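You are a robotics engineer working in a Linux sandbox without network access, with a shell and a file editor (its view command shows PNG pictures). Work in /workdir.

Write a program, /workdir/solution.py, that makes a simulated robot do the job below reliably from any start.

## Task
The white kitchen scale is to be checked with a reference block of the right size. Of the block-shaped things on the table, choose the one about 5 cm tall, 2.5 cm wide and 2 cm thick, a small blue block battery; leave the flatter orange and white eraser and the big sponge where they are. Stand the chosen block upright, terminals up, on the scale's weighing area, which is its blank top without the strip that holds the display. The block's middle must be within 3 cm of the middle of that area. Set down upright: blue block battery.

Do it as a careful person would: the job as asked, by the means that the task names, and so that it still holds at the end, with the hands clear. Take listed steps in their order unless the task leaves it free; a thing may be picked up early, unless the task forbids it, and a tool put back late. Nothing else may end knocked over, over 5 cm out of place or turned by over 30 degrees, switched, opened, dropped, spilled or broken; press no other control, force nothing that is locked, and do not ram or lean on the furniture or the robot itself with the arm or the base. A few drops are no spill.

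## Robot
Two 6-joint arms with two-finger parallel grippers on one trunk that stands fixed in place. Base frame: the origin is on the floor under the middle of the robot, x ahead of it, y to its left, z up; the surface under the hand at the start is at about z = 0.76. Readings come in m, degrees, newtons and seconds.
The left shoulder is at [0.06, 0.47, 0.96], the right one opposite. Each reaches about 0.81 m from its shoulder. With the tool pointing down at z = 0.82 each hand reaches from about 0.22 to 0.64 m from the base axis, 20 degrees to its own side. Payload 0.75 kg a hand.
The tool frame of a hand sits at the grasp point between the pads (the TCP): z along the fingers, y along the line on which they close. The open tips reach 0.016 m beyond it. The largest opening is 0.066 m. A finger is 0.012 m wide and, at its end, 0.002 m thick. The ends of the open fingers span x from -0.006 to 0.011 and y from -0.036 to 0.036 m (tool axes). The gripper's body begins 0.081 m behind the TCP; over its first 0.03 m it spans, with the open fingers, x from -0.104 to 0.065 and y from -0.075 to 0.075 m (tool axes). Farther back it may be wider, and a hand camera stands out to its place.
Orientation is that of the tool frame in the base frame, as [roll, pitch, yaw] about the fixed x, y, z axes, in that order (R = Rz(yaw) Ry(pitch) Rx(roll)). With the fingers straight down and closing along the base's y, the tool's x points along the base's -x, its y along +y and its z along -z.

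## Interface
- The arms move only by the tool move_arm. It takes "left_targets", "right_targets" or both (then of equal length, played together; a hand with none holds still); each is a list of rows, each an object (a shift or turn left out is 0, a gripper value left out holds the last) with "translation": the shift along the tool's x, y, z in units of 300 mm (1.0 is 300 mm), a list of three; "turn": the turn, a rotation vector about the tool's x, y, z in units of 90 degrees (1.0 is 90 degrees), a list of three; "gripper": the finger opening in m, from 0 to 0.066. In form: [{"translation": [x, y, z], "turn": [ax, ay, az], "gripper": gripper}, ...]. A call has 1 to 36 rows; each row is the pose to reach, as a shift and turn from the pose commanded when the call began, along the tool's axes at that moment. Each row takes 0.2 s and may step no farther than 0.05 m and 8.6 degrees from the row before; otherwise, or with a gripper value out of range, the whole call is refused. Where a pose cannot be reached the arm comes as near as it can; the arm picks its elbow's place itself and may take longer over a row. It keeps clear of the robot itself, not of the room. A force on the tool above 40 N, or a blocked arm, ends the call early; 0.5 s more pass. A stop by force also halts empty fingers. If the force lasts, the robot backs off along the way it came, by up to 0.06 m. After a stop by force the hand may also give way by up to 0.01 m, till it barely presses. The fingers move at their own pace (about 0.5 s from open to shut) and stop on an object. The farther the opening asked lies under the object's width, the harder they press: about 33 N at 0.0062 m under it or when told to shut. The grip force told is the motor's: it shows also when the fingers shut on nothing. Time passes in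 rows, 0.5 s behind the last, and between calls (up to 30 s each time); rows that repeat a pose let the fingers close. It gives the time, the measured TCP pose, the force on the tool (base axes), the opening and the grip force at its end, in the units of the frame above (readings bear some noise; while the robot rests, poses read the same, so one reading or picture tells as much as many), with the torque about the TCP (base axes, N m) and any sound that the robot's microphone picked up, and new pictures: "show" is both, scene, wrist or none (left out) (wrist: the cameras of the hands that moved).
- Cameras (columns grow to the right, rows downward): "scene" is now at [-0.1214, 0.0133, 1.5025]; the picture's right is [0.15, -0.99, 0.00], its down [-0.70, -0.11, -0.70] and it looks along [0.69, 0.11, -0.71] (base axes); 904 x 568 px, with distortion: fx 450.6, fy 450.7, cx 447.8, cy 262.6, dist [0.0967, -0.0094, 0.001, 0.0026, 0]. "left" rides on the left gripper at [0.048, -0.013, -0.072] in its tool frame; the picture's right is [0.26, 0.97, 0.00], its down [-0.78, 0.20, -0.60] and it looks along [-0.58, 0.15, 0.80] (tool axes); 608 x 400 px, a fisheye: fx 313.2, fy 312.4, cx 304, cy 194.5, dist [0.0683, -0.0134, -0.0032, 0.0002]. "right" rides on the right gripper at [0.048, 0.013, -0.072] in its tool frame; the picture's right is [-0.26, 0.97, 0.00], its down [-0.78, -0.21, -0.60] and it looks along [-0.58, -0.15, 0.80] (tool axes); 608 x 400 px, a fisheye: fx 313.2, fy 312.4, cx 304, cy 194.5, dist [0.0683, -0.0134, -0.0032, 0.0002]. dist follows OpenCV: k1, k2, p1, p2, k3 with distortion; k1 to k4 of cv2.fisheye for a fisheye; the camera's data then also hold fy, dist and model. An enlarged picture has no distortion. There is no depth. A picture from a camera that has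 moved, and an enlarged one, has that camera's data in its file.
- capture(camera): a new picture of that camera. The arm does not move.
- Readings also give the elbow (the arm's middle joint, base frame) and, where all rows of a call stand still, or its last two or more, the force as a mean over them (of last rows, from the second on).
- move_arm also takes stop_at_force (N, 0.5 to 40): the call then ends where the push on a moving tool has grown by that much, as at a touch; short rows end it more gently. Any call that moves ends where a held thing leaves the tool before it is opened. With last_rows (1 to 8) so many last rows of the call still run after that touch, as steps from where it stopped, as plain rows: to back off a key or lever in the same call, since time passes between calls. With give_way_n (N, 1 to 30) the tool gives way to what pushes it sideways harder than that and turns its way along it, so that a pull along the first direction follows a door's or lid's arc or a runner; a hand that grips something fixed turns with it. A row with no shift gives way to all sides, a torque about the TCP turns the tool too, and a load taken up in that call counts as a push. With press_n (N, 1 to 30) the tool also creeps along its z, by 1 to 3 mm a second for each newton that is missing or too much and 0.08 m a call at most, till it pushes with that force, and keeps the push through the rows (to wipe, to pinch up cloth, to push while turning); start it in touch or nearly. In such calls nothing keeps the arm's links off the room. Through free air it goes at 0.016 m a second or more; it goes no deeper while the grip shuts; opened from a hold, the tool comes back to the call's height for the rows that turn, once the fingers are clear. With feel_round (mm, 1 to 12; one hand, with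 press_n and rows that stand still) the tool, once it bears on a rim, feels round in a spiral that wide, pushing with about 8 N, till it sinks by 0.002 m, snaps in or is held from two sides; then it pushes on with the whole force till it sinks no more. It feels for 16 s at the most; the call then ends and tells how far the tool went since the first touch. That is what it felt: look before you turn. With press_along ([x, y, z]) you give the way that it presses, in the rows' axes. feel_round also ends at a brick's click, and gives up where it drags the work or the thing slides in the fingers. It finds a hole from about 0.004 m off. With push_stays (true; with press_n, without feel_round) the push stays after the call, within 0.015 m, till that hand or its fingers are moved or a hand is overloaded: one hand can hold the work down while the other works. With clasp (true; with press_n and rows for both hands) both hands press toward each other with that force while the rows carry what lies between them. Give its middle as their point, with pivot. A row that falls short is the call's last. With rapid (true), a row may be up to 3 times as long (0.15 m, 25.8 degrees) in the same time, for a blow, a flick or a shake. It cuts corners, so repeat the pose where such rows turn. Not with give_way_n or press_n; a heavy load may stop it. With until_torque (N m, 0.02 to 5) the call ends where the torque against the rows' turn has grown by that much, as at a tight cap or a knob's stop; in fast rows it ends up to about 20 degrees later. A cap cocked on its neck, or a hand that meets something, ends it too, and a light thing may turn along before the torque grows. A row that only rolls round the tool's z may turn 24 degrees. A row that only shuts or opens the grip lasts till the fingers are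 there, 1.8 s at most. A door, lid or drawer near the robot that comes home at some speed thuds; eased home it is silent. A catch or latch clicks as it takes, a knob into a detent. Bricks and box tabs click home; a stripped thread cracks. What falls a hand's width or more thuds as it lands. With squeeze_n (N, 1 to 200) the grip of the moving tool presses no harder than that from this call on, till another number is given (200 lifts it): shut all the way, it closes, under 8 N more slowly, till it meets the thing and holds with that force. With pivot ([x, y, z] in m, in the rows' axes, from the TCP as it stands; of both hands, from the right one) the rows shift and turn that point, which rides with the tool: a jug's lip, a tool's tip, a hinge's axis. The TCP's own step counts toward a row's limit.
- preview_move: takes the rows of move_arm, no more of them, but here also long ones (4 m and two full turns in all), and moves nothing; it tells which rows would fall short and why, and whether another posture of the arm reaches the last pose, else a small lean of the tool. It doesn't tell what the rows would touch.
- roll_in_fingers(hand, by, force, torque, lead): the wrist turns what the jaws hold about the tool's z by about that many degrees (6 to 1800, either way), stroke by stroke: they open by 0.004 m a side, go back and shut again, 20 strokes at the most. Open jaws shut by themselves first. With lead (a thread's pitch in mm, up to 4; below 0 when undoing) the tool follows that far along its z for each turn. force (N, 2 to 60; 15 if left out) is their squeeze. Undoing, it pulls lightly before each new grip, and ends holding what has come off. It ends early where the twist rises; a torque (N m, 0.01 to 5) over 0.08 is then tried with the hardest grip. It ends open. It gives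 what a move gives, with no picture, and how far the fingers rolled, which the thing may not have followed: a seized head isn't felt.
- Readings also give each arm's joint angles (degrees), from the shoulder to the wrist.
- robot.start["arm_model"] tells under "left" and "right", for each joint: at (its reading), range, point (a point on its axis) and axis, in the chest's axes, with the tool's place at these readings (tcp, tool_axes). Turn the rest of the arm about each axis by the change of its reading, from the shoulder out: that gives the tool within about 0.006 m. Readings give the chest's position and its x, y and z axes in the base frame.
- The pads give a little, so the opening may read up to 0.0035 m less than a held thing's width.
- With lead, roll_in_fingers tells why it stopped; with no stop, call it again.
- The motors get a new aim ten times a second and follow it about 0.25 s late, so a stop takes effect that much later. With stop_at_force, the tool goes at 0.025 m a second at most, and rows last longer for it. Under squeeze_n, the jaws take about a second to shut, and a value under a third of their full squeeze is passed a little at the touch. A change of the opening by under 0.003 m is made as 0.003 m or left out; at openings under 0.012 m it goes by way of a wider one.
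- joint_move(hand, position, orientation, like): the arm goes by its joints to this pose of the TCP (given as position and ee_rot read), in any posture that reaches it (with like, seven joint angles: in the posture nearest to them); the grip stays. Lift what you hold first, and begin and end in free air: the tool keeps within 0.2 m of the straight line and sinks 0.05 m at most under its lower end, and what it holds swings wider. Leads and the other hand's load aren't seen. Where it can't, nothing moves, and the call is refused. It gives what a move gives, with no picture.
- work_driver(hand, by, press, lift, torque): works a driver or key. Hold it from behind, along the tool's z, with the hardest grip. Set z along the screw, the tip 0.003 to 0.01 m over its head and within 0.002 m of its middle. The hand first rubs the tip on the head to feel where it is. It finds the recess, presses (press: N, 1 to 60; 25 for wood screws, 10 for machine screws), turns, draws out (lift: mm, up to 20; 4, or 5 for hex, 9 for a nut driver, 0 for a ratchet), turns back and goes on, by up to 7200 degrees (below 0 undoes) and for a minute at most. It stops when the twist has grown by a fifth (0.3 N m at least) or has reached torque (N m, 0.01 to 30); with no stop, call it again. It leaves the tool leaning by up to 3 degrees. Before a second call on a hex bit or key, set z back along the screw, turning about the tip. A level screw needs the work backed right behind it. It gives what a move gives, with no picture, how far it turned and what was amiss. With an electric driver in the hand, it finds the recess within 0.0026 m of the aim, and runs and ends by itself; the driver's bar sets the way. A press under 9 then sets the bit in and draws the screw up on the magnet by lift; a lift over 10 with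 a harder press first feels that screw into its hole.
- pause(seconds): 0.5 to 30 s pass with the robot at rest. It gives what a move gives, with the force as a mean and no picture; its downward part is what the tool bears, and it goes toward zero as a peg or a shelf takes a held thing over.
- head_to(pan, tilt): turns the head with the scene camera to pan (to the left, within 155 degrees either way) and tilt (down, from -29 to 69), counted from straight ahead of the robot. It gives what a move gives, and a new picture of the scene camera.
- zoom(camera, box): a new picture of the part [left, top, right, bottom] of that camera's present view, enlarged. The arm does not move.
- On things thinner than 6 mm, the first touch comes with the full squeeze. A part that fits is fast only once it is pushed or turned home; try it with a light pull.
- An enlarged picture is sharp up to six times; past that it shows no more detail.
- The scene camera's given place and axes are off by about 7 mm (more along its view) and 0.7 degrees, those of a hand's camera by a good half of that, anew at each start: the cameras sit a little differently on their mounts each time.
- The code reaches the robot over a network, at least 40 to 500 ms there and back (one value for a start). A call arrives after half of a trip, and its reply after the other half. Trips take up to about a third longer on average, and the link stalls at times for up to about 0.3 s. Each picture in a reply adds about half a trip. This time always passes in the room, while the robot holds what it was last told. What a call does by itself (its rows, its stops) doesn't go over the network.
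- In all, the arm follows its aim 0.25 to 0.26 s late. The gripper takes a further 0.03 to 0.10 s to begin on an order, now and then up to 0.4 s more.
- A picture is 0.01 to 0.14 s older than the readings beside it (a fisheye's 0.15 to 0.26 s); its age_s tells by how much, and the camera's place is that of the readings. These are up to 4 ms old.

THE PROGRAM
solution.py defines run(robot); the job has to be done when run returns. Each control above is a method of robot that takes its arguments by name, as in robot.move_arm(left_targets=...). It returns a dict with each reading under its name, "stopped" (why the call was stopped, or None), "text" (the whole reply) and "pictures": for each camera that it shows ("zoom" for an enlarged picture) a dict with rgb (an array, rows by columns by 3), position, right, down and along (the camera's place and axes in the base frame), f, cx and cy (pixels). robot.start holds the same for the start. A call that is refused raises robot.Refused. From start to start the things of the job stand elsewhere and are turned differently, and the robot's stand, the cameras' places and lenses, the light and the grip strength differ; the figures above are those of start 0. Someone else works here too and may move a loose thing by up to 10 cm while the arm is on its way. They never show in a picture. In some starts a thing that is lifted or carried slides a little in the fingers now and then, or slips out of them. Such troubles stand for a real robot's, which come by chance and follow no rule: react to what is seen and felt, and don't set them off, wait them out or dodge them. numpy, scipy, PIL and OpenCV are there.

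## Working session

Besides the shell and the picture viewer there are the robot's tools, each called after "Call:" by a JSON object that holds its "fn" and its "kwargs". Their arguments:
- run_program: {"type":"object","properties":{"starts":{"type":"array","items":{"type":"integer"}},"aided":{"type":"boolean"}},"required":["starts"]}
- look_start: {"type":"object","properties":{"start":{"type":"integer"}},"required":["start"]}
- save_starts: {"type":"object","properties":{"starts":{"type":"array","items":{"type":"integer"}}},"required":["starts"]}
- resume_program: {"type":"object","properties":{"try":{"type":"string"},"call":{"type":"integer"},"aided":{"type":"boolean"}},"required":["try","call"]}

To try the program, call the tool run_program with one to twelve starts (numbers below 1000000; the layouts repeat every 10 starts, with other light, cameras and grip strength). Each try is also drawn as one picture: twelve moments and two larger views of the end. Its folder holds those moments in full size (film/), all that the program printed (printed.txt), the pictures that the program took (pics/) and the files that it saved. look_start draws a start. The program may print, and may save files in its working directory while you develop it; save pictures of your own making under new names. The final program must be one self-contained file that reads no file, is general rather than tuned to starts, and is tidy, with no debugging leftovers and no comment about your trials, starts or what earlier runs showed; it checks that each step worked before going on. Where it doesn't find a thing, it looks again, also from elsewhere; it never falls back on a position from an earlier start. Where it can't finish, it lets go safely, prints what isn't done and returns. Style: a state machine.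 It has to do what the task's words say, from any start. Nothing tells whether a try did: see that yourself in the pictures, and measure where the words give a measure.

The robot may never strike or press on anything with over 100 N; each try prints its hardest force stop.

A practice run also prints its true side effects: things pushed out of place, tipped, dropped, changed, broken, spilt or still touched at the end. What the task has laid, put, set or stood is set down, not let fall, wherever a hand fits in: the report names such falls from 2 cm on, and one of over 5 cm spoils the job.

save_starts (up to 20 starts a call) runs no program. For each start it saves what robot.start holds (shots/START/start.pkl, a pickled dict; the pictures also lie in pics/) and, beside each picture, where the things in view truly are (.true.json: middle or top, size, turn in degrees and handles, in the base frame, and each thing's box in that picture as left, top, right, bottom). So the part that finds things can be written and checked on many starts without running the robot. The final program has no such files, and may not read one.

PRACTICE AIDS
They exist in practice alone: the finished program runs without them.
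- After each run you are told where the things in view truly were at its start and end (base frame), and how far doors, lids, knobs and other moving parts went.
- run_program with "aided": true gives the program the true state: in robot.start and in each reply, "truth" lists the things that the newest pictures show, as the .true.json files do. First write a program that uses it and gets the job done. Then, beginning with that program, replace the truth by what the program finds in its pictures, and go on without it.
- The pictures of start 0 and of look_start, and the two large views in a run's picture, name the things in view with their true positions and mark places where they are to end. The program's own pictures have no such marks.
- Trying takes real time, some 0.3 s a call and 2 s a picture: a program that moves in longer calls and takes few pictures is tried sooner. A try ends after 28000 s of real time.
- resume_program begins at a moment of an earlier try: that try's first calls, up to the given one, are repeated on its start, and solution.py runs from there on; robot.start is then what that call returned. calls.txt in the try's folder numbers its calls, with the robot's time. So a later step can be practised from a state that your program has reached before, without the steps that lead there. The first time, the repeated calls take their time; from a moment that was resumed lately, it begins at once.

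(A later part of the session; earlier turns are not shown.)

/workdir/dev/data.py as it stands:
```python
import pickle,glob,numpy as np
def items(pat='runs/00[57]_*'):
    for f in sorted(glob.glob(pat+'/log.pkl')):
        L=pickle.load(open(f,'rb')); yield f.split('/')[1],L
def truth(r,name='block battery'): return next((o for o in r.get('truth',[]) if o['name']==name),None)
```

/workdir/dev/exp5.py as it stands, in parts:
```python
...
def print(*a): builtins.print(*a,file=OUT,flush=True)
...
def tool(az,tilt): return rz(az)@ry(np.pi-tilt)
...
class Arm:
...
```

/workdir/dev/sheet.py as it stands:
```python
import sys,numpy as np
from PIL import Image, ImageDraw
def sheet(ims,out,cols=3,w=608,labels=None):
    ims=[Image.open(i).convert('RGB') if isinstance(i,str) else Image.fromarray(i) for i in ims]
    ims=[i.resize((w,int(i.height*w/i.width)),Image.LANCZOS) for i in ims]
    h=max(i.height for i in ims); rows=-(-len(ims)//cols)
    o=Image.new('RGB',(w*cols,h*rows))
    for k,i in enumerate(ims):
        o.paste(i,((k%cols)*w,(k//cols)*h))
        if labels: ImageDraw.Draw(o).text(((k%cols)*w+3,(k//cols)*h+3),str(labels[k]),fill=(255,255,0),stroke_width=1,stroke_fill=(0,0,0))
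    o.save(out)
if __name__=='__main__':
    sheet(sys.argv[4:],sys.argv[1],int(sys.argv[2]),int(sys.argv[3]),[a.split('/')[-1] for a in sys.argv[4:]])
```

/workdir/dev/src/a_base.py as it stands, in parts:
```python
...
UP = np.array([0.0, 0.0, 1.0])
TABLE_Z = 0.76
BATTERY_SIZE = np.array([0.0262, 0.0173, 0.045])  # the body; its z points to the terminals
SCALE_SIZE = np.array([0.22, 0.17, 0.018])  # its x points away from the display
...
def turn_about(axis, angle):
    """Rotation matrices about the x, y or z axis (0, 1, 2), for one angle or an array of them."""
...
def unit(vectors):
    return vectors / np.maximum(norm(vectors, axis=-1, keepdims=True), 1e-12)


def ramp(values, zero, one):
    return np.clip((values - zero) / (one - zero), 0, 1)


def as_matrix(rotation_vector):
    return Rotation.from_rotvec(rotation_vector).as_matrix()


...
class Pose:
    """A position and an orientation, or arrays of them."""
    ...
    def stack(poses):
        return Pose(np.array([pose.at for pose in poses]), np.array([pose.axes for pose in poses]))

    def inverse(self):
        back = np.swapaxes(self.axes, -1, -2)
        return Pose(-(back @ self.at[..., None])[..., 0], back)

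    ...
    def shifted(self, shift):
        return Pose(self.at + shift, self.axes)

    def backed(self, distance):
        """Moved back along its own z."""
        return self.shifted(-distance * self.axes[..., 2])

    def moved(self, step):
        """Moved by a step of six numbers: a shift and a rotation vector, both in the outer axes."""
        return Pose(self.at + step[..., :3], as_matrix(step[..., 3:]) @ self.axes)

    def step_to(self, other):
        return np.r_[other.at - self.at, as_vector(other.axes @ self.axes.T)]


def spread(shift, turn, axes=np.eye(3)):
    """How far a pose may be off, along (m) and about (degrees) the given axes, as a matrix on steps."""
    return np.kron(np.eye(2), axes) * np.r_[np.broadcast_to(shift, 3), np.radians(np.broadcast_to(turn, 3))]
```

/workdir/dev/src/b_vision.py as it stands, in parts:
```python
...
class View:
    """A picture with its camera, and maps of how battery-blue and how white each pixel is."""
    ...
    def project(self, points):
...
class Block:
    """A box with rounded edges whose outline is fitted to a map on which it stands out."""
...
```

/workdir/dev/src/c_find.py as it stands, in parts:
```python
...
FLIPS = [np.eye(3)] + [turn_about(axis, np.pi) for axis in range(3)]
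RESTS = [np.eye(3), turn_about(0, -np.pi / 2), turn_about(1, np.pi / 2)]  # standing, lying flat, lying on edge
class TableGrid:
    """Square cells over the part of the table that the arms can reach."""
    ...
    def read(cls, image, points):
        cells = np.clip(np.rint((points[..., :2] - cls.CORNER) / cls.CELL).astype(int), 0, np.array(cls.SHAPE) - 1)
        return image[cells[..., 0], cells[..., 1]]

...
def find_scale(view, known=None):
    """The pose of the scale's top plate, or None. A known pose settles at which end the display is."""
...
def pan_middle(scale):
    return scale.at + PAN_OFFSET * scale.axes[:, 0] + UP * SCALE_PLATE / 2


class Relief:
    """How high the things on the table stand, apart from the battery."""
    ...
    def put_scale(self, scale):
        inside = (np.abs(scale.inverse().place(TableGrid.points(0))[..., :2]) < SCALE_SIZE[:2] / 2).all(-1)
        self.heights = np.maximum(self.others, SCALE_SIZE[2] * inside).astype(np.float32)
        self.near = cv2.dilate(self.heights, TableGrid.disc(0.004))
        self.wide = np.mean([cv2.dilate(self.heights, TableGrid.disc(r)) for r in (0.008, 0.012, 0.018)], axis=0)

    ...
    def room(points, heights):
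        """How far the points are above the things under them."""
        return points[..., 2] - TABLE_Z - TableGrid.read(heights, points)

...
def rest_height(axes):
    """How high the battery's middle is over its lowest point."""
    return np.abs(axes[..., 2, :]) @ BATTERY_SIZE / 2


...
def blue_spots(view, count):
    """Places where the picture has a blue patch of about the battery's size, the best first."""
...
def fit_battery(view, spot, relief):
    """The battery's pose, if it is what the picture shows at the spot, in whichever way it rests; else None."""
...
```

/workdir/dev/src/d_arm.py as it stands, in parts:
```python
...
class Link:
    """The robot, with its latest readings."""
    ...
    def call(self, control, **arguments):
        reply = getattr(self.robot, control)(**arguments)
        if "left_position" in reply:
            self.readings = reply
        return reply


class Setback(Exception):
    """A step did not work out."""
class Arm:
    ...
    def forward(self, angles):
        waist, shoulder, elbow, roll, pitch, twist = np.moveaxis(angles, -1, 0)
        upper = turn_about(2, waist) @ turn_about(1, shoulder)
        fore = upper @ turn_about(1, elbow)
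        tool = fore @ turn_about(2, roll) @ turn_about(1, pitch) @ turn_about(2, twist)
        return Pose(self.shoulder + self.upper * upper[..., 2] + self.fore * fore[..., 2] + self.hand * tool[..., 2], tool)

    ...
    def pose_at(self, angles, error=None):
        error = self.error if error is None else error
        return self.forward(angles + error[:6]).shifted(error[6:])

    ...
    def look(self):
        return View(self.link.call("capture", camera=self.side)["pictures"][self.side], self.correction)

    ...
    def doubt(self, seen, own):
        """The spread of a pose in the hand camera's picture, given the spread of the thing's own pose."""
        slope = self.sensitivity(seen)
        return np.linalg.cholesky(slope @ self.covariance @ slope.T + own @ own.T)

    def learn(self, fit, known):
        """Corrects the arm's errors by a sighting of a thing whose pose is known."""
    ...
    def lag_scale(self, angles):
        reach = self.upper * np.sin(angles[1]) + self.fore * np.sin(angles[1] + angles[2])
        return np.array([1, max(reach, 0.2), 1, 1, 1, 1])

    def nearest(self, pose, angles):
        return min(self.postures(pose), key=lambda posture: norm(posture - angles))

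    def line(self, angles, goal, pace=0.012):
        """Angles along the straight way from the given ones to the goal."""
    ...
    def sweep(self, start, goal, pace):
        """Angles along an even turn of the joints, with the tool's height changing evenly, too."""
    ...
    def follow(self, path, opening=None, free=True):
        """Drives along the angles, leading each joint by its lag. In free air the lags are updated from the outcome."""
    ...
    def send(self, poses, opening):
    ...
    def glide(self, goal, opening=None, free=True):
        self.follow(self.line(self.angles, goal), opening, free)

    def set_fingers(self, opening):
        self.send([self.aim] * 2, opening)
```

```bash
cd /workdir && sed -i 's/0.0262, 0.0173, 0.045\]/0.0261, 0.017, 0.0453]/' dev/src/a_base.py && sed -i '/^DBG=/d;/DBG.append/d' dev/src/c_find.py && cat > dev/src/e_plan.py <<'E'


# ---------------------------------------------------------------- planning

FULL_OPENING = 0.066
STANDOFF = 0.07  # how far behind a grasp the hand stops for its first look
BATTERY_CORNERS = np.array(list(product((-0.5, 0.5), repeat=3))) * BATTERY_SIZE


def hand_outline():
    """Points on the hand in the tool's axes, how each moves with the opening, and the room that each should have."""
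    fingers = [(x, side * y, z, side, 0.002 if z > 0 else 0.004)
               for z, half, outer in ((0.016, 0.007, 0.003), (0.0, 0.011, 0.009), (-0.02, 0.018, 0.018),
                                      (-0.04, 0.025, 0.027), (-0.06, 0.03, 0.027))
               for x, y, side in product((-half, half), (0, outer), (-1, 1))]
    rail = product((-0.037, 0.03), np.linspace(-0.075, 0.075, 7), (-0.072, -0.1))
    camera = [(x, y, z) for (x, z), y in product(((0.053, -0.072), (0.065, -0.083), (0.065, -0.11)), (-0.034, 0, 0.034))]
    mount = [(x, y, z) for (x, z), y in product(((-0.07, -0.085), (-0.104, -0.1), (-0.115, -0.12)), (-0.028, 0, 0.028))]
    table = np.array(fingers + [(*point, 0, 0.008) for point in (*rail, *camera, *mount)])
    return table[:, :3], table[:, 3:4] * [0, 0.5, 0], table[:, 4]


HAND_POINTS, HAND_SPREAD, HAND_MARGINS = hand_outline()


def hand_points(opening):
    return HAND_POINTS + np.asarray(opening)[..., None, None] * HAND_SPREAD


def grasp_table():
    """Ways to hold the battery, as poses of the tool in its axes, with a cost that favours deep grips on wide faces."""
    grasps, costs = [], []
    for closing, way, angle, depth in product(range(3), (1, -1), np.radians(np.arange(0, 360, 7.5)), (0, 0.005, 0.01, 0.014)):
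        y, a, b = np.roll(np.eye(3), -closing, axis=0)
        z = np.cos(angle) * a + np.sin(angle) * b
        for along in (0.0,) if closing == 2 else (0.003, 0.01):
            grasps.append(Pose(along * UP - depth * z, np.column_stack([np.cross(way * y, z), way * y, z])))
            costs.append((0.2, 0.0, 1.5)[closing] + 50 * depth + 20 * along)
    return Pose.stack(grasps), np.array(costs)


GRASPS, GRASP_COSTS = grasp_table()


def grip_width(grasp):
    return np.abs(grasp.axes[..., 1]) @ (BATTERY_SIZE + 0.003 * UP)


def crowding(tools, opening, relief):
    """The cost of the hand's nearness to the table and the things on it, at the poses and on the way in."""
    touch = near = 0
    for distance in (0, 0.02, 0.04):
        points = tools.backed(distance).place(hand_points(opening))
        touch = np.maximum(touch, (HAND_MARGINS - relief.room(points, relief.near)).max(-1))
        near = np.maximum(near, (2 * HAND_MARGINS - relief.room(points, relief.wide)).max(-1))
    through_table = tools.place(hand_points(opening))[..., 2].min(-1) < TABLE_Z + 0.0005
    return np.where(through_table, np.inf, 3 * ramp(touch, 0, 0.004) + 300 * touch + 60 * near)


def widest_opening(tool, width, relief):
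    """The widest opening at which the fingers come no nearer to other things than they must."""
    openings = np.minimum(width + np.array([0.036, 0.028, 0.02, 0.014]), FULL_OPENING)
    return float(openings[np.argmin(crowding(tool, openings, relief) + [0, 0.1, 0.3, 1.0])])


def route(arm, start, goal, points, relief, margin, pace):
    """Angles that lead up, across and down to the goal, just high enough to keep the points clear; None if out of reach."""
    def raised(angles):
        pose = arm.pose_at(angles)
        return np.r_[[angles], arm.line(angles, pose.shifted(UP * max(height - pose.at[2], 0)), min(pace, 0.02))]

    height = arm.pose_at(np.array([start, goal])).at[:, 2].min()
    for _ in range(6):
        up, down = raised(start), raised(goal)[::-1]
        across = arm.sweep(up[-1], down[0], pace)
        lack = margin - relief.room(arm.pose_at(np.r_[up[-1:], across]).place(points), relief.wide).min()
        if lack < 0.001:
            path = np.r_[up[1:], across, down[1:]]
            smooth = np.abs(np.diff(path, axis=0)).max() < np.radians(30)
            return path if smooth and (arm.leeway(path) > np.minimum(arm.leeway(start), 0) - 0.005).all() else None
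        height += lack
    return None


class Planner:
    """Chooses arm, grasp and the place to set down: the weighing area, or a stop from which that can be reached."""
    EASY = 4.0  # a direct transfer up to this cost is taken without looking for stops
    STOP = 1.0  # the cost of setting down on the way
    HOPELESS = 40.0

    def __init__(self, arms, relief, scale, battery):
        self.arms, self.relief, self.scale, self.battery = arms, relief, scale, battery
        self.stops = None

    def efforts(self, arm, places, grasps):
        """For each place and grasp, the cost of the hand's being there, and the arm's best angles for it."""
        tools = places[:, None] @ grasps[None]
        costs, angles = np.full(tools.at.shape[:2], np.inf), np.zeros(tools.at.shape[:2] + (6,))
        index = np.nonzero((tools.axes[..., 2, 2] < -0.45) & (np.abs(tools.axes[..., 2, 1]) < 0.5))
        tools = tools[index]
        postures = arm.postures(Pose.stack([tools.shifted(-0.008 * UP), tools.shifted(0.035 * UP), tools.backed(STANDOFF)]))
        leeway = np.degrees(arm.leeway(postures)).min(1)
        pitch, roll = np.degrees(np.abs(postures[..., 4])).min(1), np.degrees(np.ptp(postures[..., 3], axis=1))
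        strain = ((ramp(leeway / [5, 3, 12, 25, 12, 25], 1, 0) ** 2).sum(-1) + 2 * ramp(pitch, 22, 8) + roll / 60
                  + 0.1 * np.abs(postures[:, 0, :, 3]) + ramp(tools.axes[:, 2, 2], -0.72, -0.45))
        strain[(leeway.min(-1) < 0) | (pitch < 8) | (roll > 45)] = np.inf
        cost = strain.min(0)
        able = np.isfinite(cost)
        cost[able] += crowding(tools[able], np.minimum(grip_width(grasps)[index[1][able]] + 0.02, FULL_OPENING), self.relief)
        costs[index], angles[index] = cost, postures[strain.argmin(0), 0, np.arange(len(cost))]
        return costs, angles

    @staticmethod
    def resting(spots, rests, turns):
        return Pose.stack([Pose(spot + UP * rest_height(rest), turn_about(2, yaw) @ rest)
                           for spot, rest, yaw in product(spots, rests, np.linspace(0, 2 * np.pi, turns, endpoint=False))])

    def free_spots(self):
        """A few clear, level places on the table, the nearest to the battery first."""
        clear = cv2.distanceTransform((self.relief.heights == 0).astype(np.uint8), cv2.DIST_L2, 5) * TableGrid.CELL
        points = TableGrid.points(0)
        cost = norm(points - self.battery.at, axis=-1) - 3 * np.minimum(clear, 0.07)
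        cost[(clear < 0.04) | (np.abs(points[..., 0] - 0.42) > 0.12) | (np.abs(points[..., 1]) > 0.36)] = np.inf
        spots = []
        while len(spots) < 4 and np.isfinite(cost).any():
            spots.append(points.reshape(-1, 3)[cost.argmin()])
            cost[norm(points - spots[-1], axis=-1) < 0.09] = np.inf
        return spots

    def goals(self, with_stops):
        """Places to set the battery down at, and for each the cost of the work that would be left."""
        finals = self.resting([pan_middle(self.scale)], RESTS[:1], 36)
        if not with_stops:
            return finals, np.zeros(36)
        if self.stops is None:
            rests = [RESTS[0], RESTS[1], RESTS[1] @ FLIPS[3], RESTS[2], RESTS[2] @ FLIPS[3]]
            rests = [rest for rest in rests if abs(rest[2, 0]) < 0.5 or rest[2] @ self.battery.axes[2] > 0.7]
            places = self.resting(self.free_spots() + [pan_middle(self.scale)], rests, 12)
            left = np.full(len(places.at), self.HOPELESS / 2)
            for arm in self.arms:
                ending = GRASP_COSTS + self.efforts(arm, finals, GRASPS)[0].min(0)
                useful = np.isfinite(ending)
                left = np.minimum(left, (self.efforts(arm, places, GRASPS[useful])[0] + ending[useful]).min(1, initial=np.inf))
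            self.stops = places, left + self.STOP + 2 * norm(places.at - self.battery.at, axis=-1)
        places, left = self.stops
        return Pose(np.r_[finals.at, places.at], np.r_[finals.axes, places.axes]), np.r_[np.zeros(36), left]

    def carries(self, arm, grasps, starts, with_stops):
        places, left = self.goals(with_stops)
        costs, ends = self.efforts(arm, places, grasps)
        return costs + left[:, None] + 0.15 * np.abs(ends - starts)[..., 3:].sum(-1), ends, places

    def carry_route(self, arm, grasp, start, goal):
        points = np.r_[hand_points(grip_width(grasp)), grasp.inverse().place(BATTERY_CORNERS)]
        hover = arm.nearest(arm.pose_at(goal).shifted(0.024 * UP), goal)
        return route(arm, start, hover, points, self.relief, 0.014, 0.02)

    def pick(self, failures):
        """The arm, the grasp and the arm's angles for it, or None. Hand poses that failed before cost more."""
        for with_stops in (False, True):
            options = []
            for arm in self.arms:
                (here,), (starts,) = self.efforts(arm, self.battery[None], GRASPS)
                able = np.flatnonzero(np.isfinite(here))
                costs, ends, _ = self.carries(arm, GRASPS[able], starts[able], with_stops)
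                total = here[able] + GRASP_COSTS[able] + costs.min(0) + 0.2 * (not arm.calibrated)
                for failed in failures:
                    total += 2 * ramp(((self.battery @ GRASPS[able]).axes * failed.axes).sum((1, 2)), 2.6, 3)
                options += [(total[k], arm, GRASPS[able[k]], starts[able[k]], ends[costs[:, k].argmin(), k])
                            for k in np.argsort(total)[:30]]
            for cost, arm, grasp, start, end in sorted(options, key=lambda option: option[0]):
                if cost < (self.HOPELESS if with_stops else self.EASY) and self.carry_route(arm, grasp, start, end) is not None:
                    return arm, grasp, start
        return None

    def place(self, arm, grasp):
        """Where to set down the battery that the arm holds, and the angles that lead to just above there; or None."""
        for with_stops in (False, True):
            costs, ends, places = self.carries(arm, grasp[None], arm.angles, with_stops)
            for k in np.argsort(costs[:, 0])[:20]:
                if costs[k, 0] < (self.HOPELESS if with_stops else self.EASY):
                    path = self.carry_route(arm, grasp, arm.angles, ends[k, 0])
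                    if path is not None:
                        return places[k], path
        return None
E
cat > dev/t8.py <<'E'
exec(open('/workdir/dev/lib.py').read())
class Rb: pass
def desc(arm,tool,q):
    z=tool.axes[:,2]; return f"{arm.side} tilt {np.degrees(np.arccos(-z[2])):.0f} {'cam' if tool.axes[2,0]<0 else 'mount'}-low q {np.degrees(q).round()} z {tool.at[2]:.3f}"
for name,L in items('runs/007_start*'):
  rb=Rb(); rb.start=L[0][3]; lk=Link(rb); arms=[Arm(lk,'left'),Arm(lk,'right')]
  r=[r for m,t,kw,r in L if t=='survey'][0]; v=View(r['pictures']['scene']); sc=find_scale(v); rel=Relief(v,sc)
  z=View([r for m,t,kw,r in L if t=='bat'][0]['pictures']['zoom']); bat=fit_battery(z,blue_spots(z,1)[0],rel)
  cases=[bat]
  if name[4:] in sys.argv[1:]: cases+=[Pose(np.r_[bat.at[:2],TABLE_Z+.0085],turn_about(2,np.radians(a-90))@RESTS[1]) for a in range(0,360,30)]+[Pose(bat.at,bat.axes@FLIPS[1])]
  for b in cases:
    t0=time.time(); pl=Planner(arms,rel,sc,b); o=pl.pick([])
    head=f"{name[4:]} dir {np.degrees(np.arctan2(b.axes[1,2],b.axes[0,2])):.0f} up {b.axes[2,2]:.0f} {time.time()-t0:.1f}s"
    if o is None: print(head,'NONE'); continue
    arm,g,q=o; q=arm.nearest(b@g,q)
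    lk.readings=dict(lk.readings); lk.readings[arm.side+'_joint angles']=np.insert(np.degrees(q*arm.sign+arm.zero),2,0)
    goal,path=pl.place(arm,g); P=arm.pose_at(path)
    print(head,desc(arm,b@g,q),f'w {grip_width(g)*1e3:.0f} op {widest_opening(b@g,grip_width(g),rel)*1e3:.0f} ->',goal.at.round(2).tolist(),f'up {goal.axes[2,2]:.0f}',desc(arm,goal@g,path[-1])[5:],f'top {P.at[:,2].max():.3f} n {len(path)}')
E
python3 dev/t8.py start9 start15
```

```text
start11 dir 132 up 1 0.7s left tilt 22 mount-low q [-48.  59.  60.  17.  77.  41.] z 0.786 w 17 op 53 -> [0.44, -0.06, 0.8] up 1 tilt 23 mount-low q [-59.  77.  18.  18.  71. 127.] z 0.804 top 0.820 n 20
start12 dir 71 up 1 0.2s left tilt 45 cam-low q [-27.  55.  76. -68.  35. 102.] z 0.796 w 26 op 62 -> [0.45, -0.15, 0.8] up 1 tilt 45 cam-low q [-57.  77.  24.  -4.  34.   5.] z 0.814 top 0.830 n 22
start13 dir 176 up 1 0.8s right tilt 23 cam-low q [65. 76. 27. -8. 56. 19.] z 0.786 w 17 op 53 -> [0.43, -0.05, 0.8] up 1  tilt 23 cam-low q [50. 48. 73. -7. 36. 15.] z 0.804 top 0.820 n 13
start15 dir -148 up 1 0.4s left tilt 38 cam-low q [ -54.   60.   61.   32.   82. -133.] z 0.797 w 17 op 53 -> [0.44, -0.15, 0.8] up 1 tilt 38 cam-low q [-58.  77.  21.  -2.  45.   3.] z 0.815 top 0.834 n 30
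start15 dir 0 up 0 3.7s left tilt 38 mount-low q [-26.  45.  98. -64.  38. -63.] z 0.780 w 48 op 66 -> [0.3, 0.07, 0.77] up 0 tilt 38 mount-low q [-44.  55.  73. -39.  70. -54.] z 0.780 top 0.806 n 11
start15 dir 30 up 0 4.8s left tilt 23 mount-low q [-50.  47.  85.  31.  48.  79.] z 0.781 w 26 op 46 -> [0.3, 0.07, 0.77] up 0 tilt 23 mount-low q [-69.  49.  78.  26.  60.  67.] z 0.781 top 0.807 n 11
start15 dir 60 up 0 3.5s left tilt 0 mount-low q [-40.  48.  79.   0.  53.  80.] z 0.782 w 26 op 62 -> [0.3, 0.07, 0.77] up 0 tilt 0 mount-low q [-59.  46.  79.   0.  55.  91.] z 0.782 top 0.819 n 12
start15 dir 90 up 0 6.4s left tilt 8 mount-low q [-42.  51.  74.   6.  60.  44.] z 0.782 w 26 op 46 -> [0.42, 0.05, 0.77] up 0 tilt 8 mount-low q [-52.  65.  42.   7.  75.  66.] z 0.782 top 0.808 n 10
start15 dir 120 up 0 4.1s left tilt 23 mount-low q [-43.  63.  53.   6.  85.  15.] z 0.781 w 26 op 54 -> [0.45, 0.13, 0.77] up 0 tilt 23 mount-low q [-33.  63.  50. -20.  79. -57.] z 0.781 top 0.818 n 19
start15 dir 150 up 0 4.8s left tilt 23 mount-low q [-39.  64.  52.  -3.  87.  -8.] z 0.781 w 26 op 46 -> [0.45, 0.13, 0.77] up 0 tilt 23 mount-low q [-33.  63.  50. -20.  79. -57.] z 0.781 top 0.807 n 13
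start15 dir 180 up 0 5.5s left tilt 38 cam-low q [-26.  45.  98. -64.  38. 117.] z 0.780 w 48 op 66 -> [0.42, 0.05, 0.77] up 0 tilt 38 cam-low q [-39.  51.  80. -54.  36.  92.] z 0.780 top 0.802 n 10
start15 dir -150 up 0 0.1s left tilt 38 cam-low q [ -58.   50.   87.   49.   53. -122.] z 0.780 w 26 op 62 -> [0.44, -0.15, 0.8] up 1 tilt 52 mount-low q [ -50.   76.   29.  -50.   42. -112.] z 0.819 top 0.838 n 23
start15 dir -120 up 0 0.1s left tilt 45 cam-low q [ -57.   64.   62.   40.   81. -133.] z 0.778 w 26 op 62 -> [0.44, -0.15, 0.8] up 1 tilt 45 mount-low q [ -53.   75.   29.  -31.   39. -136.] z 0.814 top 0.833 n 19
start15 dir -90 up 0 3.2s left tilt 0 mount-low q [ -40.   49.   78.   -0.   53. -130.] z 0.782 w 26 op 46 -> [0.45, 0.13, 0.77] up 0 tilt 0 mount-low q [ -41.   55.   61.   -0.   63. -101.] z 0.782 top 0.808 n 9
start15 dir -60 up 0 5.3s left tilt 15 mount-low q [-43.  60.  58.   5.  76.  16.] z 0.782 w 26 op 46 -> [0.32, 0.22, 0.77] up 0 tilt 15 mount-low q [-46.  41.  91.   4.  63.  12.] z 0.782 top 0.829 n 12
start15 dir -30 up 0 3.2s left tilt 22 mount-low q [-39.  67.  46.  -3.  90.  -8.] z 0.781 w 26 op 46 -> [0.32, 0.22, 0.77] up 0 tilt 22 mount-low q [-47.  46.  84.   5.  73.  11.] z 0.781 top 0.807 n 11
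start15 dir 32 up -1 3.8s left tilt 45 cam-low q [-48.  39. 115. -51. -24.  30.] z 0.790 w 26 op 46 -> [0.3, 0.07, 0.77] up 0 tilt 45 mount-low q [-46.  70.  46. -31.  98. -41.] z 0.778 top 0.813 n 28
start16 dir 48 up 1 0.2s right tilt 30 cam-low q [56. 77. 27. -6. 47. 11.] z 0.786 w 26 op 62 -> [0.44, -0.15, 0.8] up 1  tilt 30 cam-low q [ 51.  45.  83. -39.  49.  97.] z 0.804 top 0.820 n 21
start18 dir -166 up 1 0.4s left tilt 15 cam-low q [-33.  46.  85.   4.  35. -12.] z 0.786 w 17 op 53 -> [0.43, -0.04, 0.8] up 1 tilt 15 cam-low q [-55.  71.  28.   4.  67. -16.] z 0.804 top 0.820 n 16
start4 dir 151 up 1 0.5s right tilt 22 cam-low q [ 61.  76.  26.   8.  57. -21.] z 0.786 w 26 op 62 -> [0.48, -0.04, 0.8] up 1  tilt 23 cam-low q [ 43.  56.  58.   9.  44. -22.] z 0.804 top 0.820 n 14
start6 dir 54 up 1 0.2s right tilt 30 cam-low q [56. 78. 25. -5. 48. 11.] z 0.786 w 26 op 62 -> [0.44, -0.15, 0.8] up 1  tilt 30 cam-low q [ 52.  45.  82. -39.  49.  97.] z 0.804 top 0.820 n 21
start8 dir -107 up 1 0.2s left tilt 15 cam-low q [-31.  47.  82.   3.  36.  -8.] z 0.786 w 17 op 53 -> [0.45, -0.04, 0.8] up 1 tilt 15 cam-low q [-53.  72.  27.   1.  67.  -3.] z 0.804 top 0.820 n 16
start9 dir 66 up 1 0.4s left tilt 53 mount-low q [-17.  52.  88. -82.  46. -53.] z 0.799 w 17 op 45 -> [0.44, -0.17, 0.8] up 1 tilt 52 mount-low q [ -53.   76.   29.  -41.   33. -127.] z 0.817 top 0.833 n 21
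start9 dir 0 up 0 3.4s left tilt 0 mount-low q [-33.  60.  56.   0.  64. 147.] z 0.778 w 26 op 62 -> [0.48, 0.13, 0.77] up 0 tilt 0 mount-low q [-39.  61.  51.   0.  68.  81.] z 0.778 top 0.797 n 16
start9 dir 30 up 0 2.8s left tilt 0 mount-low q [-33.  60.  56.   0.  64. 117.] z 0.782 w 26 op 62 -> [0.48, 0.13, 0.77] up 0 tilt 0 mount-low q [-39.  61.  51.   0.  68.  81.] z 0.782 top 0.798 n 10
start9 dir 60 up 0 4.1s left tilt 0 mount-low q [-33.  60.  57.   0.  64.  87.] z 0.782 w 26 op 54 -> [0.48, 0.13, 0.77] up 0 tilt 0 mount-low q [-39.  61.  51.   0.  68.  81.] z 0.782 top 0.798 n 5
start9 dir 90 up 0 3.3s left tilt 15 mount-low q [-38.  67.  43.  12.  79.  49.] z 0.782 w 26 op 62 -> [0.48, 0.13, 0.77] up 0 tilt 15 mount-low q [-44.  64.  46.  15.  74.  71.] z 0.782 top 0.798 n 7
start9 dir 120 up 0 4.1s left tilt 0 mount-low q [-33.  59.  58.   0.  63.  27.] z 0.778 w 26 op 62 -> [0.48, 0.13, 0.77] up 0 tilt 0 mount-low q [-39.  61.  51.   0.  68.  81.] z 0.778 top 0.797 n 13
start9 dir 150 up 0 3.1s left tilt 0 mount-low q [-34.  59.  58.  -0.  63.  -4.] z 0.778 w 26 op 62 -> [0.48, 0.13, 0.77] up 0 tilt 0 mount-low q [-39.  61.  51.  -0.  68. -69.] z 0.778 top 0.794 n 16
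start9 dir 180 up 0 0.1s left tilt 30 mount-low q [-41.  49.  85.  42.  29. 104.] z 0.781 w 26 op 62 -> [0.44, -0.17, 0.8] up 1 tilt 60 cam-low q [-53.  74.  39. -68.  25.  80.] z 0.811 top 0.832 n 25
start9 dir -150 up 0 0.1s left tilt 30 mount-low q [-45.  56.  71.  38.  52.  81.] z 0.781 w 26 op 46 -> [0.44, -0.17, 0.8] up 1 tilt 60 cam-low q [-53.  74.  39. -68.  25.  80.] z 0.811 top 0.832 n 25
start9 dir -120 up 0 0.2s left tilt 30 mount-low q [-45.  66.  49.  30.  75.  64.] z 0.781 w 26 op 62 -> [0.44, -0.17, 0.8] up 1 tilt 60 cam-low q [-53.  74.  39. -68.  25.  80.] z 0.811 top 0.832 n 24
start9 dir -90 up 0 3.1s left tilt 0 mount-low q [ -34.   60.   56.   -0.   64. -124.] z 0.782 w 26 op 62 -> [0.48, 0.13, 0.77] up 0 tilt 0 mount-low q [-39.  61.  51.  -0.  68. -69.] z 0.782 top 0.798 n 13
start9 dir -60 up 0 2.8s left tilt 0 cam-low q [-34.  61.  56.  -0.  64.  26.] z 0.778 w 26 op 62 -> [0.32, 0.21, 0.77] up 0 tilt 0 cam-low q [-44.  33. 104.   0.  43.  16.] z 0.778 top 0.825 n 15
start9 dir -30 up 0 2.6s left tilt 0 cam-low q [-33.  61.  55.   0.  64.  -3.] z 0.778 w 26 op 62 -> [0.32, 0.21, 0.77] up 0 tilt 0 cam-low q [-44.  33. 104.   0.  43.  16.] z 0.778 top 0.825 n 15
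start9 dir -114 up -1 2.8s left tilt 45 mount-low q [-47.  50.  87.  72.  39.  64.] z 0.790 w 26 op 62 -> [0.48, 0.04, 0.77] up 0 tilt 45 cam-low q [-34.  61.  65. -59.  43.  97.] z 0.778 top 0.819 n 29
```

```bash
cd /workdir && cat > dev/src/f_job.py <<'E'


# ---------------------------------------------------------------- the job

def angle_between(a, b):
    return np.degrees(np.arccos(np.clip(unit(a) @ unit(b), -1, 1)))


def squared_up(held):
    """The battery's pose in the tool's axes once the fingers have pressed two of its faces flat."""
    axis = held.axes[:, np.argmax(np.abs(held.axes[1]))]
    turn = np.cross(axis * np.sign(axis[1]), [0, 1, 0])
    return Pose(held.at, as_matrix(turn) @ held.axes)


class Job:
    """The state machine. Each state is a method that does one step, checks it and returns the next state."""
    HEAD_POSES = [(0, 50), (25, 45), (-25, 45), (0, 65)]
    ON_TARGET = 0.02
    MAX_PICKS = 12
    MAX_SETBACKS = 12

    def __init__(self, robot):
        self.link = Link(robot)
        self.arms = [Arm(self.link, "left"), Arm(self.link, "right")]
        self.arm = self.arms[0]
        self.scene = self.scale = self.relief = self.planner = None
        self.battery = None  # as last found
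        self.sighted = None  # as the working hand's camera has it
        self.suspects = []  # places where the battery may be
        self.grasp = self.posture = self.goal = None
        self.held = None  # the battery in the tool's axes, while it is in the hand
        self.at_grip = None  # takes the held battery from how it looks to how it is
        self.failures = []
        self.picks = self.setbacks = 0
        self.trouble = None

    def run(self):
        state = self.survey
        while state is not None:
            try:
                state = state()
            except (Setback, self.link.robot.Refused) as trouble:
                self.trouble = f"{state.__name__}: {trouble}"
                self.setbacks += 1
                print("Setback in", self.trouble)
                state = None if state == self.give_up else self.recover if self.setbacks < self.MAX_SETBACKS else self.give_up

    # Looking

    def enlarge(self, point, half_height):
        """An enlarged scene picture that reaches so far above and below the point."""
        rows, columns = self.scene.light.shape
        middle = self.scene.project(point)
        half = half_height * self.scene.picture["f"] / norm(point - self.scene.camera.at) * np.array([columns / rows, 1])
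        half = np.minimum(half, [columns / 2, rows / 2])
        middle = np.clip(middle, half, [columns, rows] - half)
        box = np.rint(np.r_[middle - half, middle + half]).astype(int).tolist()
        return View(self.link.call("zoom", camera="scene", box=box)["pictures"]["zoom"])

    def check_scale(self):
        """Looks at the scale again; tells whether it has been moved."""
        scale = find_scale(self.enlarge(self.scale.at, 0.22), self.scale)
        if scale is None or norm(self.scale.step_to(scale) * [1, 1, 1, 0.1, 0.1, 0.1]) < 0.006:
            return False
        self.scale = scale
        self.relief.put_scale(scale)
        self.planner = Planner(self.arms, self.relief, scale, self.battery)
        return True

    def battery_in(self, view, spots):
        """The battery at one of the spots of a scene picture, each looked at closely, or None."""
        for spot in spots:
            battery = fit_battery(self.enlarge(spot, 0.07), spot, self.relief)
            if battery is not None:
                return battery
            self.suspects.append(spot)
        return None

    def look_down(self, arm, point):
        """Takes the empty hand to where its camera overlooks the point; returns the picture."""
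        heading = turn_about(2, np.arctan2(*(point - arm.shoulder)[1::-1]))
        for tilt, back, height in ((20, 0.18, 0.21), (35, 0.22, 0.16), (5, 0.08, 0.2)):
            tool = Pose(point + heading @ [-back, 0, height], heading @ turn_about(1, np.radians(180 - tilt)))
            posture = min(arm.postures(tool), key=lambda angles: abs(angles[3]))
            if arm.leeway(posture).min() > np.radians(3):
                self.travel(arm, posture)
                return arm.look()
        return None

    def sight_battery(self, own_spread):
        """Fits the battery, as it stands or lies, to a new picture of the working hand's camera."""
        view = self.arm.look()
        fit = BATTERY.search(self.sighted, own_spread, view, view.blue, 0.003)
        if fit.seen < 0.55 or fit.matched < 0.55:
            raise Setback("the hand camera does not see the battery where it was")
        self.sighted = fit.pose
        return view

    def sight_held(self):
        """Checks the grip and measures how the battery has slid in it."""
        if not self.gripping():
            raise Setback("the battery has left the fingers")
        view, tool = self.arm.look(), self.arm.pose
        expected = tool @ self.held @ self.at_grip.inverse()
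        for wider in (1, 2.5):
            freedom = spread((0.003 * wider, 0.001, 0.003 * wider), (1, 6 * wider, 1), tool.axes)
            fit = BATTERY.search(expected, freedom, view, view.blue, 0.003)
            if fit.seen * fit.matched > 0.5:
                self.held = squared_up(tool.inverse() @ fit.pose @ self.at_grip)
                return

    # Moving

    def gripping(self):
        return self.held is not None and abs(self.arm.gap - grip_width(self.held.inverse())) < 0.005

    def travel(self, arm, posture):
        path = route(arm, arm.angles, posture, hand_points(FULL_OPENING), self.relief, 0.07, 0.035)
        if path is None:
            raise Setback(f"the {arm.side} hand finds no way")
        arm.follow(path, FULL_OPENING)

    def park(self, arm):
        if not arm.parked and arm.pose.at[2] < TABLE_Z + 0.2 and self.relief is not None:
            self.travel(arm, arm.postures(arm.home)[0])
        arm.park()

    def lower_to_touch(self, tool):
        """Sinks in small steps toward the pose and past it, until the hand stops following."""
        arm = self.arm
        arm.glide(tool.shifted(0.012 * UP))
        height = arm.pose.at[2]
        while height > tool.at[2] - 0.025:
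            before = arm.pose.at[2]
            height -= 0.003
            arm.glide(Pose(np.r_[tool.at[:2], height], tool.axes), free=False)
            if arm.pose.at[2] - height > 0.004 and before - arm.pose.at[2] < 0.0012:
                arm.relax()
                return
        raise Setback("the battery met no surface")

    def let_go(self):
        opening = widest_opening(self.arm.pose, self.arm.gap, self.relief)
        self.arm.set_fingers(opening)
        if self.arm.gap < opening - 0.008:
            raise Setback("the fingers did not open")
        self.held = None

    # States

    def survey(self):
        """Finds the scale, the other things and the battery with the scene camera."""
        for arm in self.arms:
            self.park(arm)
        self.suspects = [] if self.battery is None else [self.battery.at]
        self.scale = self.battery = None
        for pan, tilt in self.HEAD_POSES:
            self.scene = View(self.link.call("head_to", pan=pan, tilt=tilt)["pictures"]["scene"])
            middle = self.enlarge(np.array([0.45, 0.0, TABLE_Z]), 0.3)
            for view in (middle, self.scene):
                if self.scale is None:
                    self.scale = find_scale(view)
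                    if self.scale is None:
                        continue
                    self.relief = Relief(view, self.scale)
                self.battery = self.battery_in(view, blue_spots(view, 3))
                if self.battery is not None:
                    return self.judge
        if self.scale is None:
            raise Setback("the scale is not to be seen")
        return self.search

    def search(self):
        """Looks for the battery with the hand cameras."""
        sweep = [np.array([x, y, TABLE_Z]) for y in (0.15, -0.1, 0.35, -0.35) for x in (0.5, 0.33)]
        for point in self.suspects[:3] + sweep:
            arm = min(self.arms, key=lambda arm: norm(point - arm.shoulder))
            self.take_arm(arm)
            view = self.look_down(arm, point)
            for spot in [] if view is None else blue_spots(view, 3):
                self.battery = fit_battery(view, spot, self.relief)
                if self.battery is not None:
                    return self.judge
        raise Setback("the battery is not to be seen")

    def judge(self):
        """Ends the job if the battery stands, terminals up, in the middle of the weighing area."""
        off = norm((self.battery.at - pan_middle(self.scale))[:2])
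        if off < self.ON_TARGET and angle_between(self.battery.axes[:, 2], UP) < 10:
            for arm in self.arms:
                self.park(arm)
            print(f"Done: the battery stands on the scale, {off * 1000:.0f} mm from the middle of the weighing area.")
            return None
        return self.plan

    def plan(self):
        """Chooses the arm and the grasp."""
        self.picks += 1
        self.planner = Planner(self.arms, self.relief, self.scale, self.battery)
        choice = self.planner.pick(self.failures) if self.picks <= self.MAX_PICKS else None
        if choice is None:
            self.trouble = "no way was found to get the battery onto the scale"
            return self.give_up
        arm, self.grasp, self.posture = choice
        self.take_arm(arm)
        return self.approach

    def take_arm(self, arm):
        """Parks the other arm. At an arm's first use, its errors are learnt by a look at the scale."""
        self.arm = arm
        for other in self.arms:
            if other is not arm:
                self.park(other)
        if arm.calibrated:
            return
        view = self.look_down(arm, self.scale.at)
        if view is None:
            return
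        if self.check_scale():
            raise Setback("the scale has been moved")
        fit = PLATE.search(self.scale, arm.doubt(self.scale, spread(0.003, 0.5)), view, view.white, 0.006)
        if fit.seen * fit.matched > 0.45:
            arm.learn(fit, self.scale)
            arm.calibrated = True

    def approach(self):
        """Brings the open hand behind the battery and lines it up by the hand camera."""
        arm = self.arm
        self.failures.append(self.battery @ self.grasp)
        self.travel(arm, arm.nearest((self.battery @ self.grasp).backed(STANDOFF), self.posture))
        self.sighted = self.battery
        view = self.sight_battery(arm.doubt(self.battery, spread(0.007, (1, 1, 4))))
        areas = mismatch([Pose(self.sighted.at, self.sighted.axes @ flip) for flip in FLIPS], view, self.sighted.at)
        if min(areas[1:3]) < min(areas[0], areas[3]) - 0.00004:
            self.battery = Pose(self.battery.at, self.battery.axes @ FLIPS[areas.argmin()])
            self.failures.pop()
            return self.judge
        for _ in range(3):
            arm.glide((self.sighted @ self.grasp).backed(0.048))
            self.sight_battery(spread(0.003, (0.7, 0.7, 2)))
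            if norm(arm.pose.at - (self.sighted @ self.grasp).backed(0.048).at) < 0.004:
                return self.grip
        raise Setback("the hand does not come into line with the battery")

    def grip(self):
        """Moves in round the battery and shuts the fingers."""
        arm = self.arm
        arm.set_fingers(widest_opening(self.battery @ self.grasp, grip_width(self.grasp), self.relief))
        for _ in range(3):
            arm.glide(self.sighted @ self.grasp)
            self.sight_battery(spread(0.002, (0.5, 0.5, 1.5)))
            off = np.abs((arm.pose.inverse() @ self.sighted @ self.grasp).at)
            if off.max() < 0.003:
                break
        if off.max() > 0.008:
            raise Setback("the battery is not between the fingers")
        arm.set_fingers(0.0)
        view, tool = arm.look(), arm.pose
        self.held = squared_up(tool.inverse() @ self.sighted)
        if not self.gripping():
            raise Setback("the fingers have not shut on the battery")
        fit = BATTERY.search(tool @ self.held, spread((0.002, 0.003, 0.002), (1.5, 3, 1.5), tool.axes), view, view.blue, 0.003)
        looks = tool.inverse() @ fit.pose if fit.seen * fit.matched > 0.5 else self.held
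        self.held = Pose(looks.at, self.held.axes)
        self.at_grip = looks.inverse() @ self.held
        self.failures.pop()
        return self.carry

    def carry(self):
        """Carries the battery to just above the place where it is to be set down."""
        for _ in range(3):
            choice = self.planner.place(self.arm, self.held.inverse())
            if choice is None:
                return self.put_back
            self.goal, path = choice
            self.arm.follow(path)
            before = self.held
            self.sight_held()
            slide = before.step_to(self.held)
            if not self.check_scale() and norm(slide[:3]) < 0.006 and norm(slide[3:]) < np.radians(6):
                break
        return self.set_down

    def set_down(self):
        """Lowers the battery till it touches, and lets go if it then rests as it should."""
        for _ in range(3):
            self.lower_to_touch(self.goal @ self.held.inverse())
            self.sight_held()
            if angle_between((self.arm.pose @ self.held).axes[2], self.goal.axes[2]) < 7:
                break
            self.arm.glide(self.arm.pose.shifted(0.014 * UP))
        else:
            return self.put_back
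        self.let_go()
        self.battery = self.goal
        return self.withdraw

    def put_back(self):
        """Sets the battery down right under the hand."""
        battery = self.arm.pose @ self.held
        drop = self.relief.room(battery.place(BATTERY_CORNERS), self.relief.heights).min()
        self.lower_to_touch(self.arm.pose.shifted(-drop * UP))
        self.let_go()
        self.battery = battery
        return self.withdraw

    def withdraw(self):
        """Draws the empty hand back along its fingers, clear of the battery."""
        arm = self.arm
        if arm.pose.at[2] < TABLE_Z + 0.1:
            arm.glide(arm.pose.backed(0.055).shifted(0.008 * UP))
        return self.survey

    def recover(self):
        """After a setback: goes on with the battery if it is still in the hand, else starts afresh."""
        if self.gripping():
            return self.carry
        if self.held is not None and self.arm.gap > 0.01:
            return self.put_back
        self.held = None
        return self.withdraw

    def give_up(self):
        print("Not done: the battery has not been stood on the scale's weighing area;", self.trouble)
        if self.held is not None and self.arm.gap > 0.01:
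            self.put_back()
        self.withdraw()
        for arm in self.arms:
            self.park(arm)
        return None


def run(robot):
    Job(robot).run()
E
python3 - <<'E'
f='/workdir/dev/src/d_arm.py'; s=open(f).read()
s=s.replace('''    def set_fingers(self''','''    def relax(self):
        """Takes back what the command lies beyond the hand, so that the hand stays but no longer presses."""
        self.send([self.forward(self.angles + self.lag.mean(0) * self.lag_scale(self.angles))], None)

    def set_fingers(self''')
open(f,'w').write(s)
E
cat > dev/src/z_dev.py <<'E'


# ================================================================ DEV ONLY
import pickle, builtins, traceback, time
np.set_printoptions(precision=1, suppress=True, linewidth=200)
LOG = []
FITS = []
_OUT = open('out.txt', 'w')
def dprint(*a): builtins.print(*a, file=_OUT, flush=True)
def print(*a): builtins.print(*a); dprint('>>', *a)
TAG = ['']
TRUTH = {}
def _note(r):
    for o in r.get('truth', []): TRUTH[o['name']] = o
_call = Link.call
def _logged(self, control, **kw):
    r = _call(self, control, **kw); LOG.append((control, TAG[0], kw, r)); _note(r); return r
Link.call = _logged
def _tb():
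    b = TRUTH.get('block battery')
    return b and f"T{b['centre']} y{b['yaw']} t{b['tilt']}"
def _p(p): return 'None' if p is None else f"{np.round(p.at*1e3).astype(int).tolist()} x{np.degrees(np.arctan2(p.axes[1,0],p.axes[0,0])):.0f} z{np.round(p.axes[:,2],2).tolist()}"
def _wrap_state(name):
    fn = getattr(Job, name)
    def state(self):
        TAG[0] = name; t = time.process_time()
        try: return fn(self)
        finally:
            a = self.arm
            dprint(f"[{name}] t={self.link.readings['time_s']} cpu={time.process_time()-t:.1f} {a.side} q={np.degrees(a.angles).round().astype(int).tolist()} gap={a.gap} bat={_p(self.battery)} {_tb()}")
            if name == 'survey': dprint('   scale', _p(self.scale), TRUTH.get('kitchen scale', {}).get('centre'))
            if name == 'plan' and self.grasp is not None:
                tl = self.battery @ self.grasp
                dprint(f"   tilt {np.degrees(np.arccos(-tl.axes[2,2])):.0f} {'cam' if tl.axes[2,0]<0 else 'mount'}-low w {grip_width(self.grasp)*1e3:.0f} at {self.grasp.at*1e3} err {np.degrees(a.error[:6])} {a.error[6:]*1e3}")
            if name == 'carry': dprint('   goal', _p(self.goal))
    state.__name__ = name
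    setattr(Job, name, state)
for _n in 'survey search judge plan approach grip carry set_down put_back withdraw recover give_up'.split(): _wrap_state(_n)
_search = Block.search
def _s(self, prior, freedom, view, image, width):
    f = _search(self, prior, freedom, view, image, width); s = prior.step_to(f.pose)
    kind = 'bat' if self is BATTERY else 'plate'
    FITS.append((TAG[0], kind, next(k for k in range(len(LOG)-1, -1, -1) if any(p is view.picture for p in LOG[k][3].get('pictures', {}).values())), view.camera.at, view.camera.axes, prior.at, prior.axes, f.pose.at, f.pose.axes, f.seen, f.matched))
    if view.picture.get('model') == 'fisheye':
        dprint(f"     fit {kind} d={s[:3]*1e3} {np.degrees(s[3:])} seen {f.seen:.2f} m {f.matched:.2f} -> {_p(f.pose)} {_tb() if kind=='bat' else ''}")
    return f
Block.search = _s
_follow = Arm.follow
def _f(self, path, opening=None, free=True):
    try: _follow(self, path, opening, free)
    finally:
        e = self.pose_at(path[-1]).step_to(self.pose)
        dprint(f"     move n={len(path)} z={self.pose.at[2]*1e3:.1f} e={e[:3]*1e3} dq={np.degrees(self.angles-path[-1])}" + ('' if free else ' slow'))
Arm.follow = _f
_mm = mismatch
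def mismatch(poses, view, spot):
    a = _mm(poses, view, spot); b = poses[a.argmin()]
    alt = min((x for x, p in zip(a, poses) if p.axes[:, 2] @ b.axes[:, 2] < 0.7), default=0)
    dprint(f"     mismatch {a.min()*1e6:.0f} alt {alt*1e6:.0f}", a*1e6 if len(a) == 4 else ''); return a
def prepare(job): pass
#EXTRA
def run(robot):
    LOG.append(('start', '', {}, robot.start)); _note(robot.start)
    job = Job(robot)
    try:
        prepare(job)
        job.run()
    except Exception:
        dprint(traceback.format_exc()); raise
    finally:
        for a in job.arms: dprint(a.side, 'lag', np.round(np.degrees(a.lag), 2).tolist())
        pickle.dump(LOG, open('log.pkl', 'wb')); pickle.dump(FITS, open('fits.pkl', 'wb'))
E
cat > dev/build.sh <<'E'
#!/bin/bash
# build.sh final | dev [extra.py]
cd /workdir
cat dev/src/[a-y]_*.py > solution.py
if [ "$1" != final ]; then
python3 - "$2" <<'P'
import sys
s=open('dev/src/z_dev.py').read()
if sys.argv[1]: s=s.replace('#EXTRA',open(sys.argv[1]).read())
open('solution.py','a').write(s)
P
fi
python3 -m py_compile solution.py && wc -l solution.py
E
chmod +x dev/build.sh; dev/build.sh dev
```

```text
1219 solution.py
```

Call:
{"fn": "run_program", "kwargs": {"starts": [0,5], "aided": true}}

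```text
start 0: the program ran to its end; ended at 49 s after 34 calls; force stops 0; side effects: none; picture: runs/009_start0/film.png
truly, at the start (base frame, m): block battery middle [0.379, 0.098, 0.784], turned -36.0 degrees; kitchen scale pan top [0.438, -0.05, 0.778], turned -90.0 degrees; kitchen scale tare button middle [0.334, -0.105, 0.779], slid to -0.0 (shut 0.0, open 0.002); pencil eraser middle [0.37, 0.23, 0.766], turned -90.0 degrees; kitchen scale middle [0.42, -0.05, 0.769], turned -90.0 degrees; sponge middle [0.43, 0.35, 0.776]; teddy card middle [0.588, 0.261, 0.762], turned -92.0 degrees; battery card middle [0.589, 0.292, 0.762], turned -91.0 degrees; tomato card middle [0.622, 0.258, 0.762], turned -105.0 degrees; light bulb card middle [0.59, -0.165, 0.762], turned -57.0 degrees; banana peel card middle [0.595, -0.025, 0.762], turned -59.0 degrees; cracked cup card middle [0.625, -0.095, 0.762], turned -89.0 degrees; bottle card middle [0.635, -0.235, 0.762], turned -119.0 degrees; apple core card middle [0.6, -0.3, 0.762], turned -82.0 degrees; cigarette end card middle [0.725, 0.23, 0.762], turned -121.0 degrees; toothbrush card middle [0.685, -0.155, 0.762], turned -99.0 degrees
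truly, at the end (base frame, m): block battery middle [0.432, -0.054, 0.802], turned -38.0 degrees; kitchen scale pan top [0.438, -0.05, 0.778], turned -90.0 degrees; sponge middle [0.43, 0.35, 0.776]; pencil eraser middle [0.37, 0.23, 0.766], turned -90.0 degrees; battery card middle [0.589, 0.292, 0.762], turned -91.0 degrees; kitchen scale tare button middle [0.334, -0.105, 0.779], slid to -0.0 (shut 0.0, open 0.002); apple core card middle [0.6, -0.3, 0.762], turned -82.0 degrees; teddy card middle [0.588, 0.261, 0.762], turned -92.0 degrees; tomato card middle [0.622, 0.258, 0.762], turned -105.0 degrees; fish bone card middle [0.671, -0.427, 0.763], turned -83.0 degrees; plaster card middle [0.671, -0.476, 0.763], turned -89.0 degrees; bottle card middle [0.635, -0.235, 0.762], turned -119.0 degrees
truly, parts that move: kitchen scale tare button slides from 0 (shut) to 2 (open) mm: -0 at the start, -0 to -0 on the way, -0 at the end
Done: the battery stands on the scale, 8 mm from the middle of the weighing area.

start 5: the program ran to its end; ended at 241 s after 147 calls; force stops 0; side effects: scale was pushed out of place; picture: runs/009_start5/film.png
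truly, at the start (base frame, m): block battery middle [0.421, 0.17, 0.784], turned -112.0 degrees; kitchen scale pan top [0.438, -0.15, 0.778], turned -90.0 degrees; kitchen scale tare button middle [0.334, -0.205, 0.779], slid to -0.0 (shut 0.0, open 0.002); pencil eraser middle [0.37, 0.13, 0.766], turned -90.0 degrees; kitchen scale middle [0.42, -0.15, 0.769], turned -90.0 degrees; sponge middle [0.43, 0.25, 0.776]; banana peel card middle [0.595, -0.125, 0.762], turned -59.0 degrees; teddy card middle [0.588, 0.161, 0.762], turned -92.0 degrees; battery card middle [0.589, 0.192, 0.762], turned -91.0 degrees; light bulb card middle [0.59, -0.265, 0.762], turned -57.0 degrees; tomato card middle [0.622, 0.158, 0.762], turned -105.0 degrees; cracked cup card middle [0.625, -0.195, 0.762], turned -89.0 degrees
truly, at the end (base frame, m): block battery middle [0.461, -0.233, 0.802], turned -80.0 degrees; kitchen scale pan top [0.447, -0.238, 0.778], turned -94.0 degrees; kitchen scale tare button middle [0.34, -0.286, 0.779], slid to -0.0 (shut 0.0, open 0.002); sponge middle [0.43, 0.25, 0.776]; kitchen scale middle [0.429, -0.237, 0.769], turned -94.0 degrees; apple core card middle [0.6, -0.4, 0.762], turned -82.0 degrees; pencil eraser middle [0.37, 0.13, 0.766], turned -90.0 degrees; light bulb card middle [0.59, -0.265, 0.762], turned -57.0 degrees; bottle card middle [0.635, -0.335, 0.762], turned -119.0 degrees; battery card middle [0.589, 0.192, 0.762], turned -91.0 degrees
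truly, parts that move: kitchen scale tare button slides from 0 (shut) to 2 (open) mm: -0 at the start, -0 to -0 on the way, -0 at the end
Setback in grip: the way is out of the arm's reach
Setback in approach: the hand does not come into line with the battery
Setback in approach: the hand does not come into line with the battery
Done: the battery stands on the scale, 13 mm from the middle of the weighing area.
```

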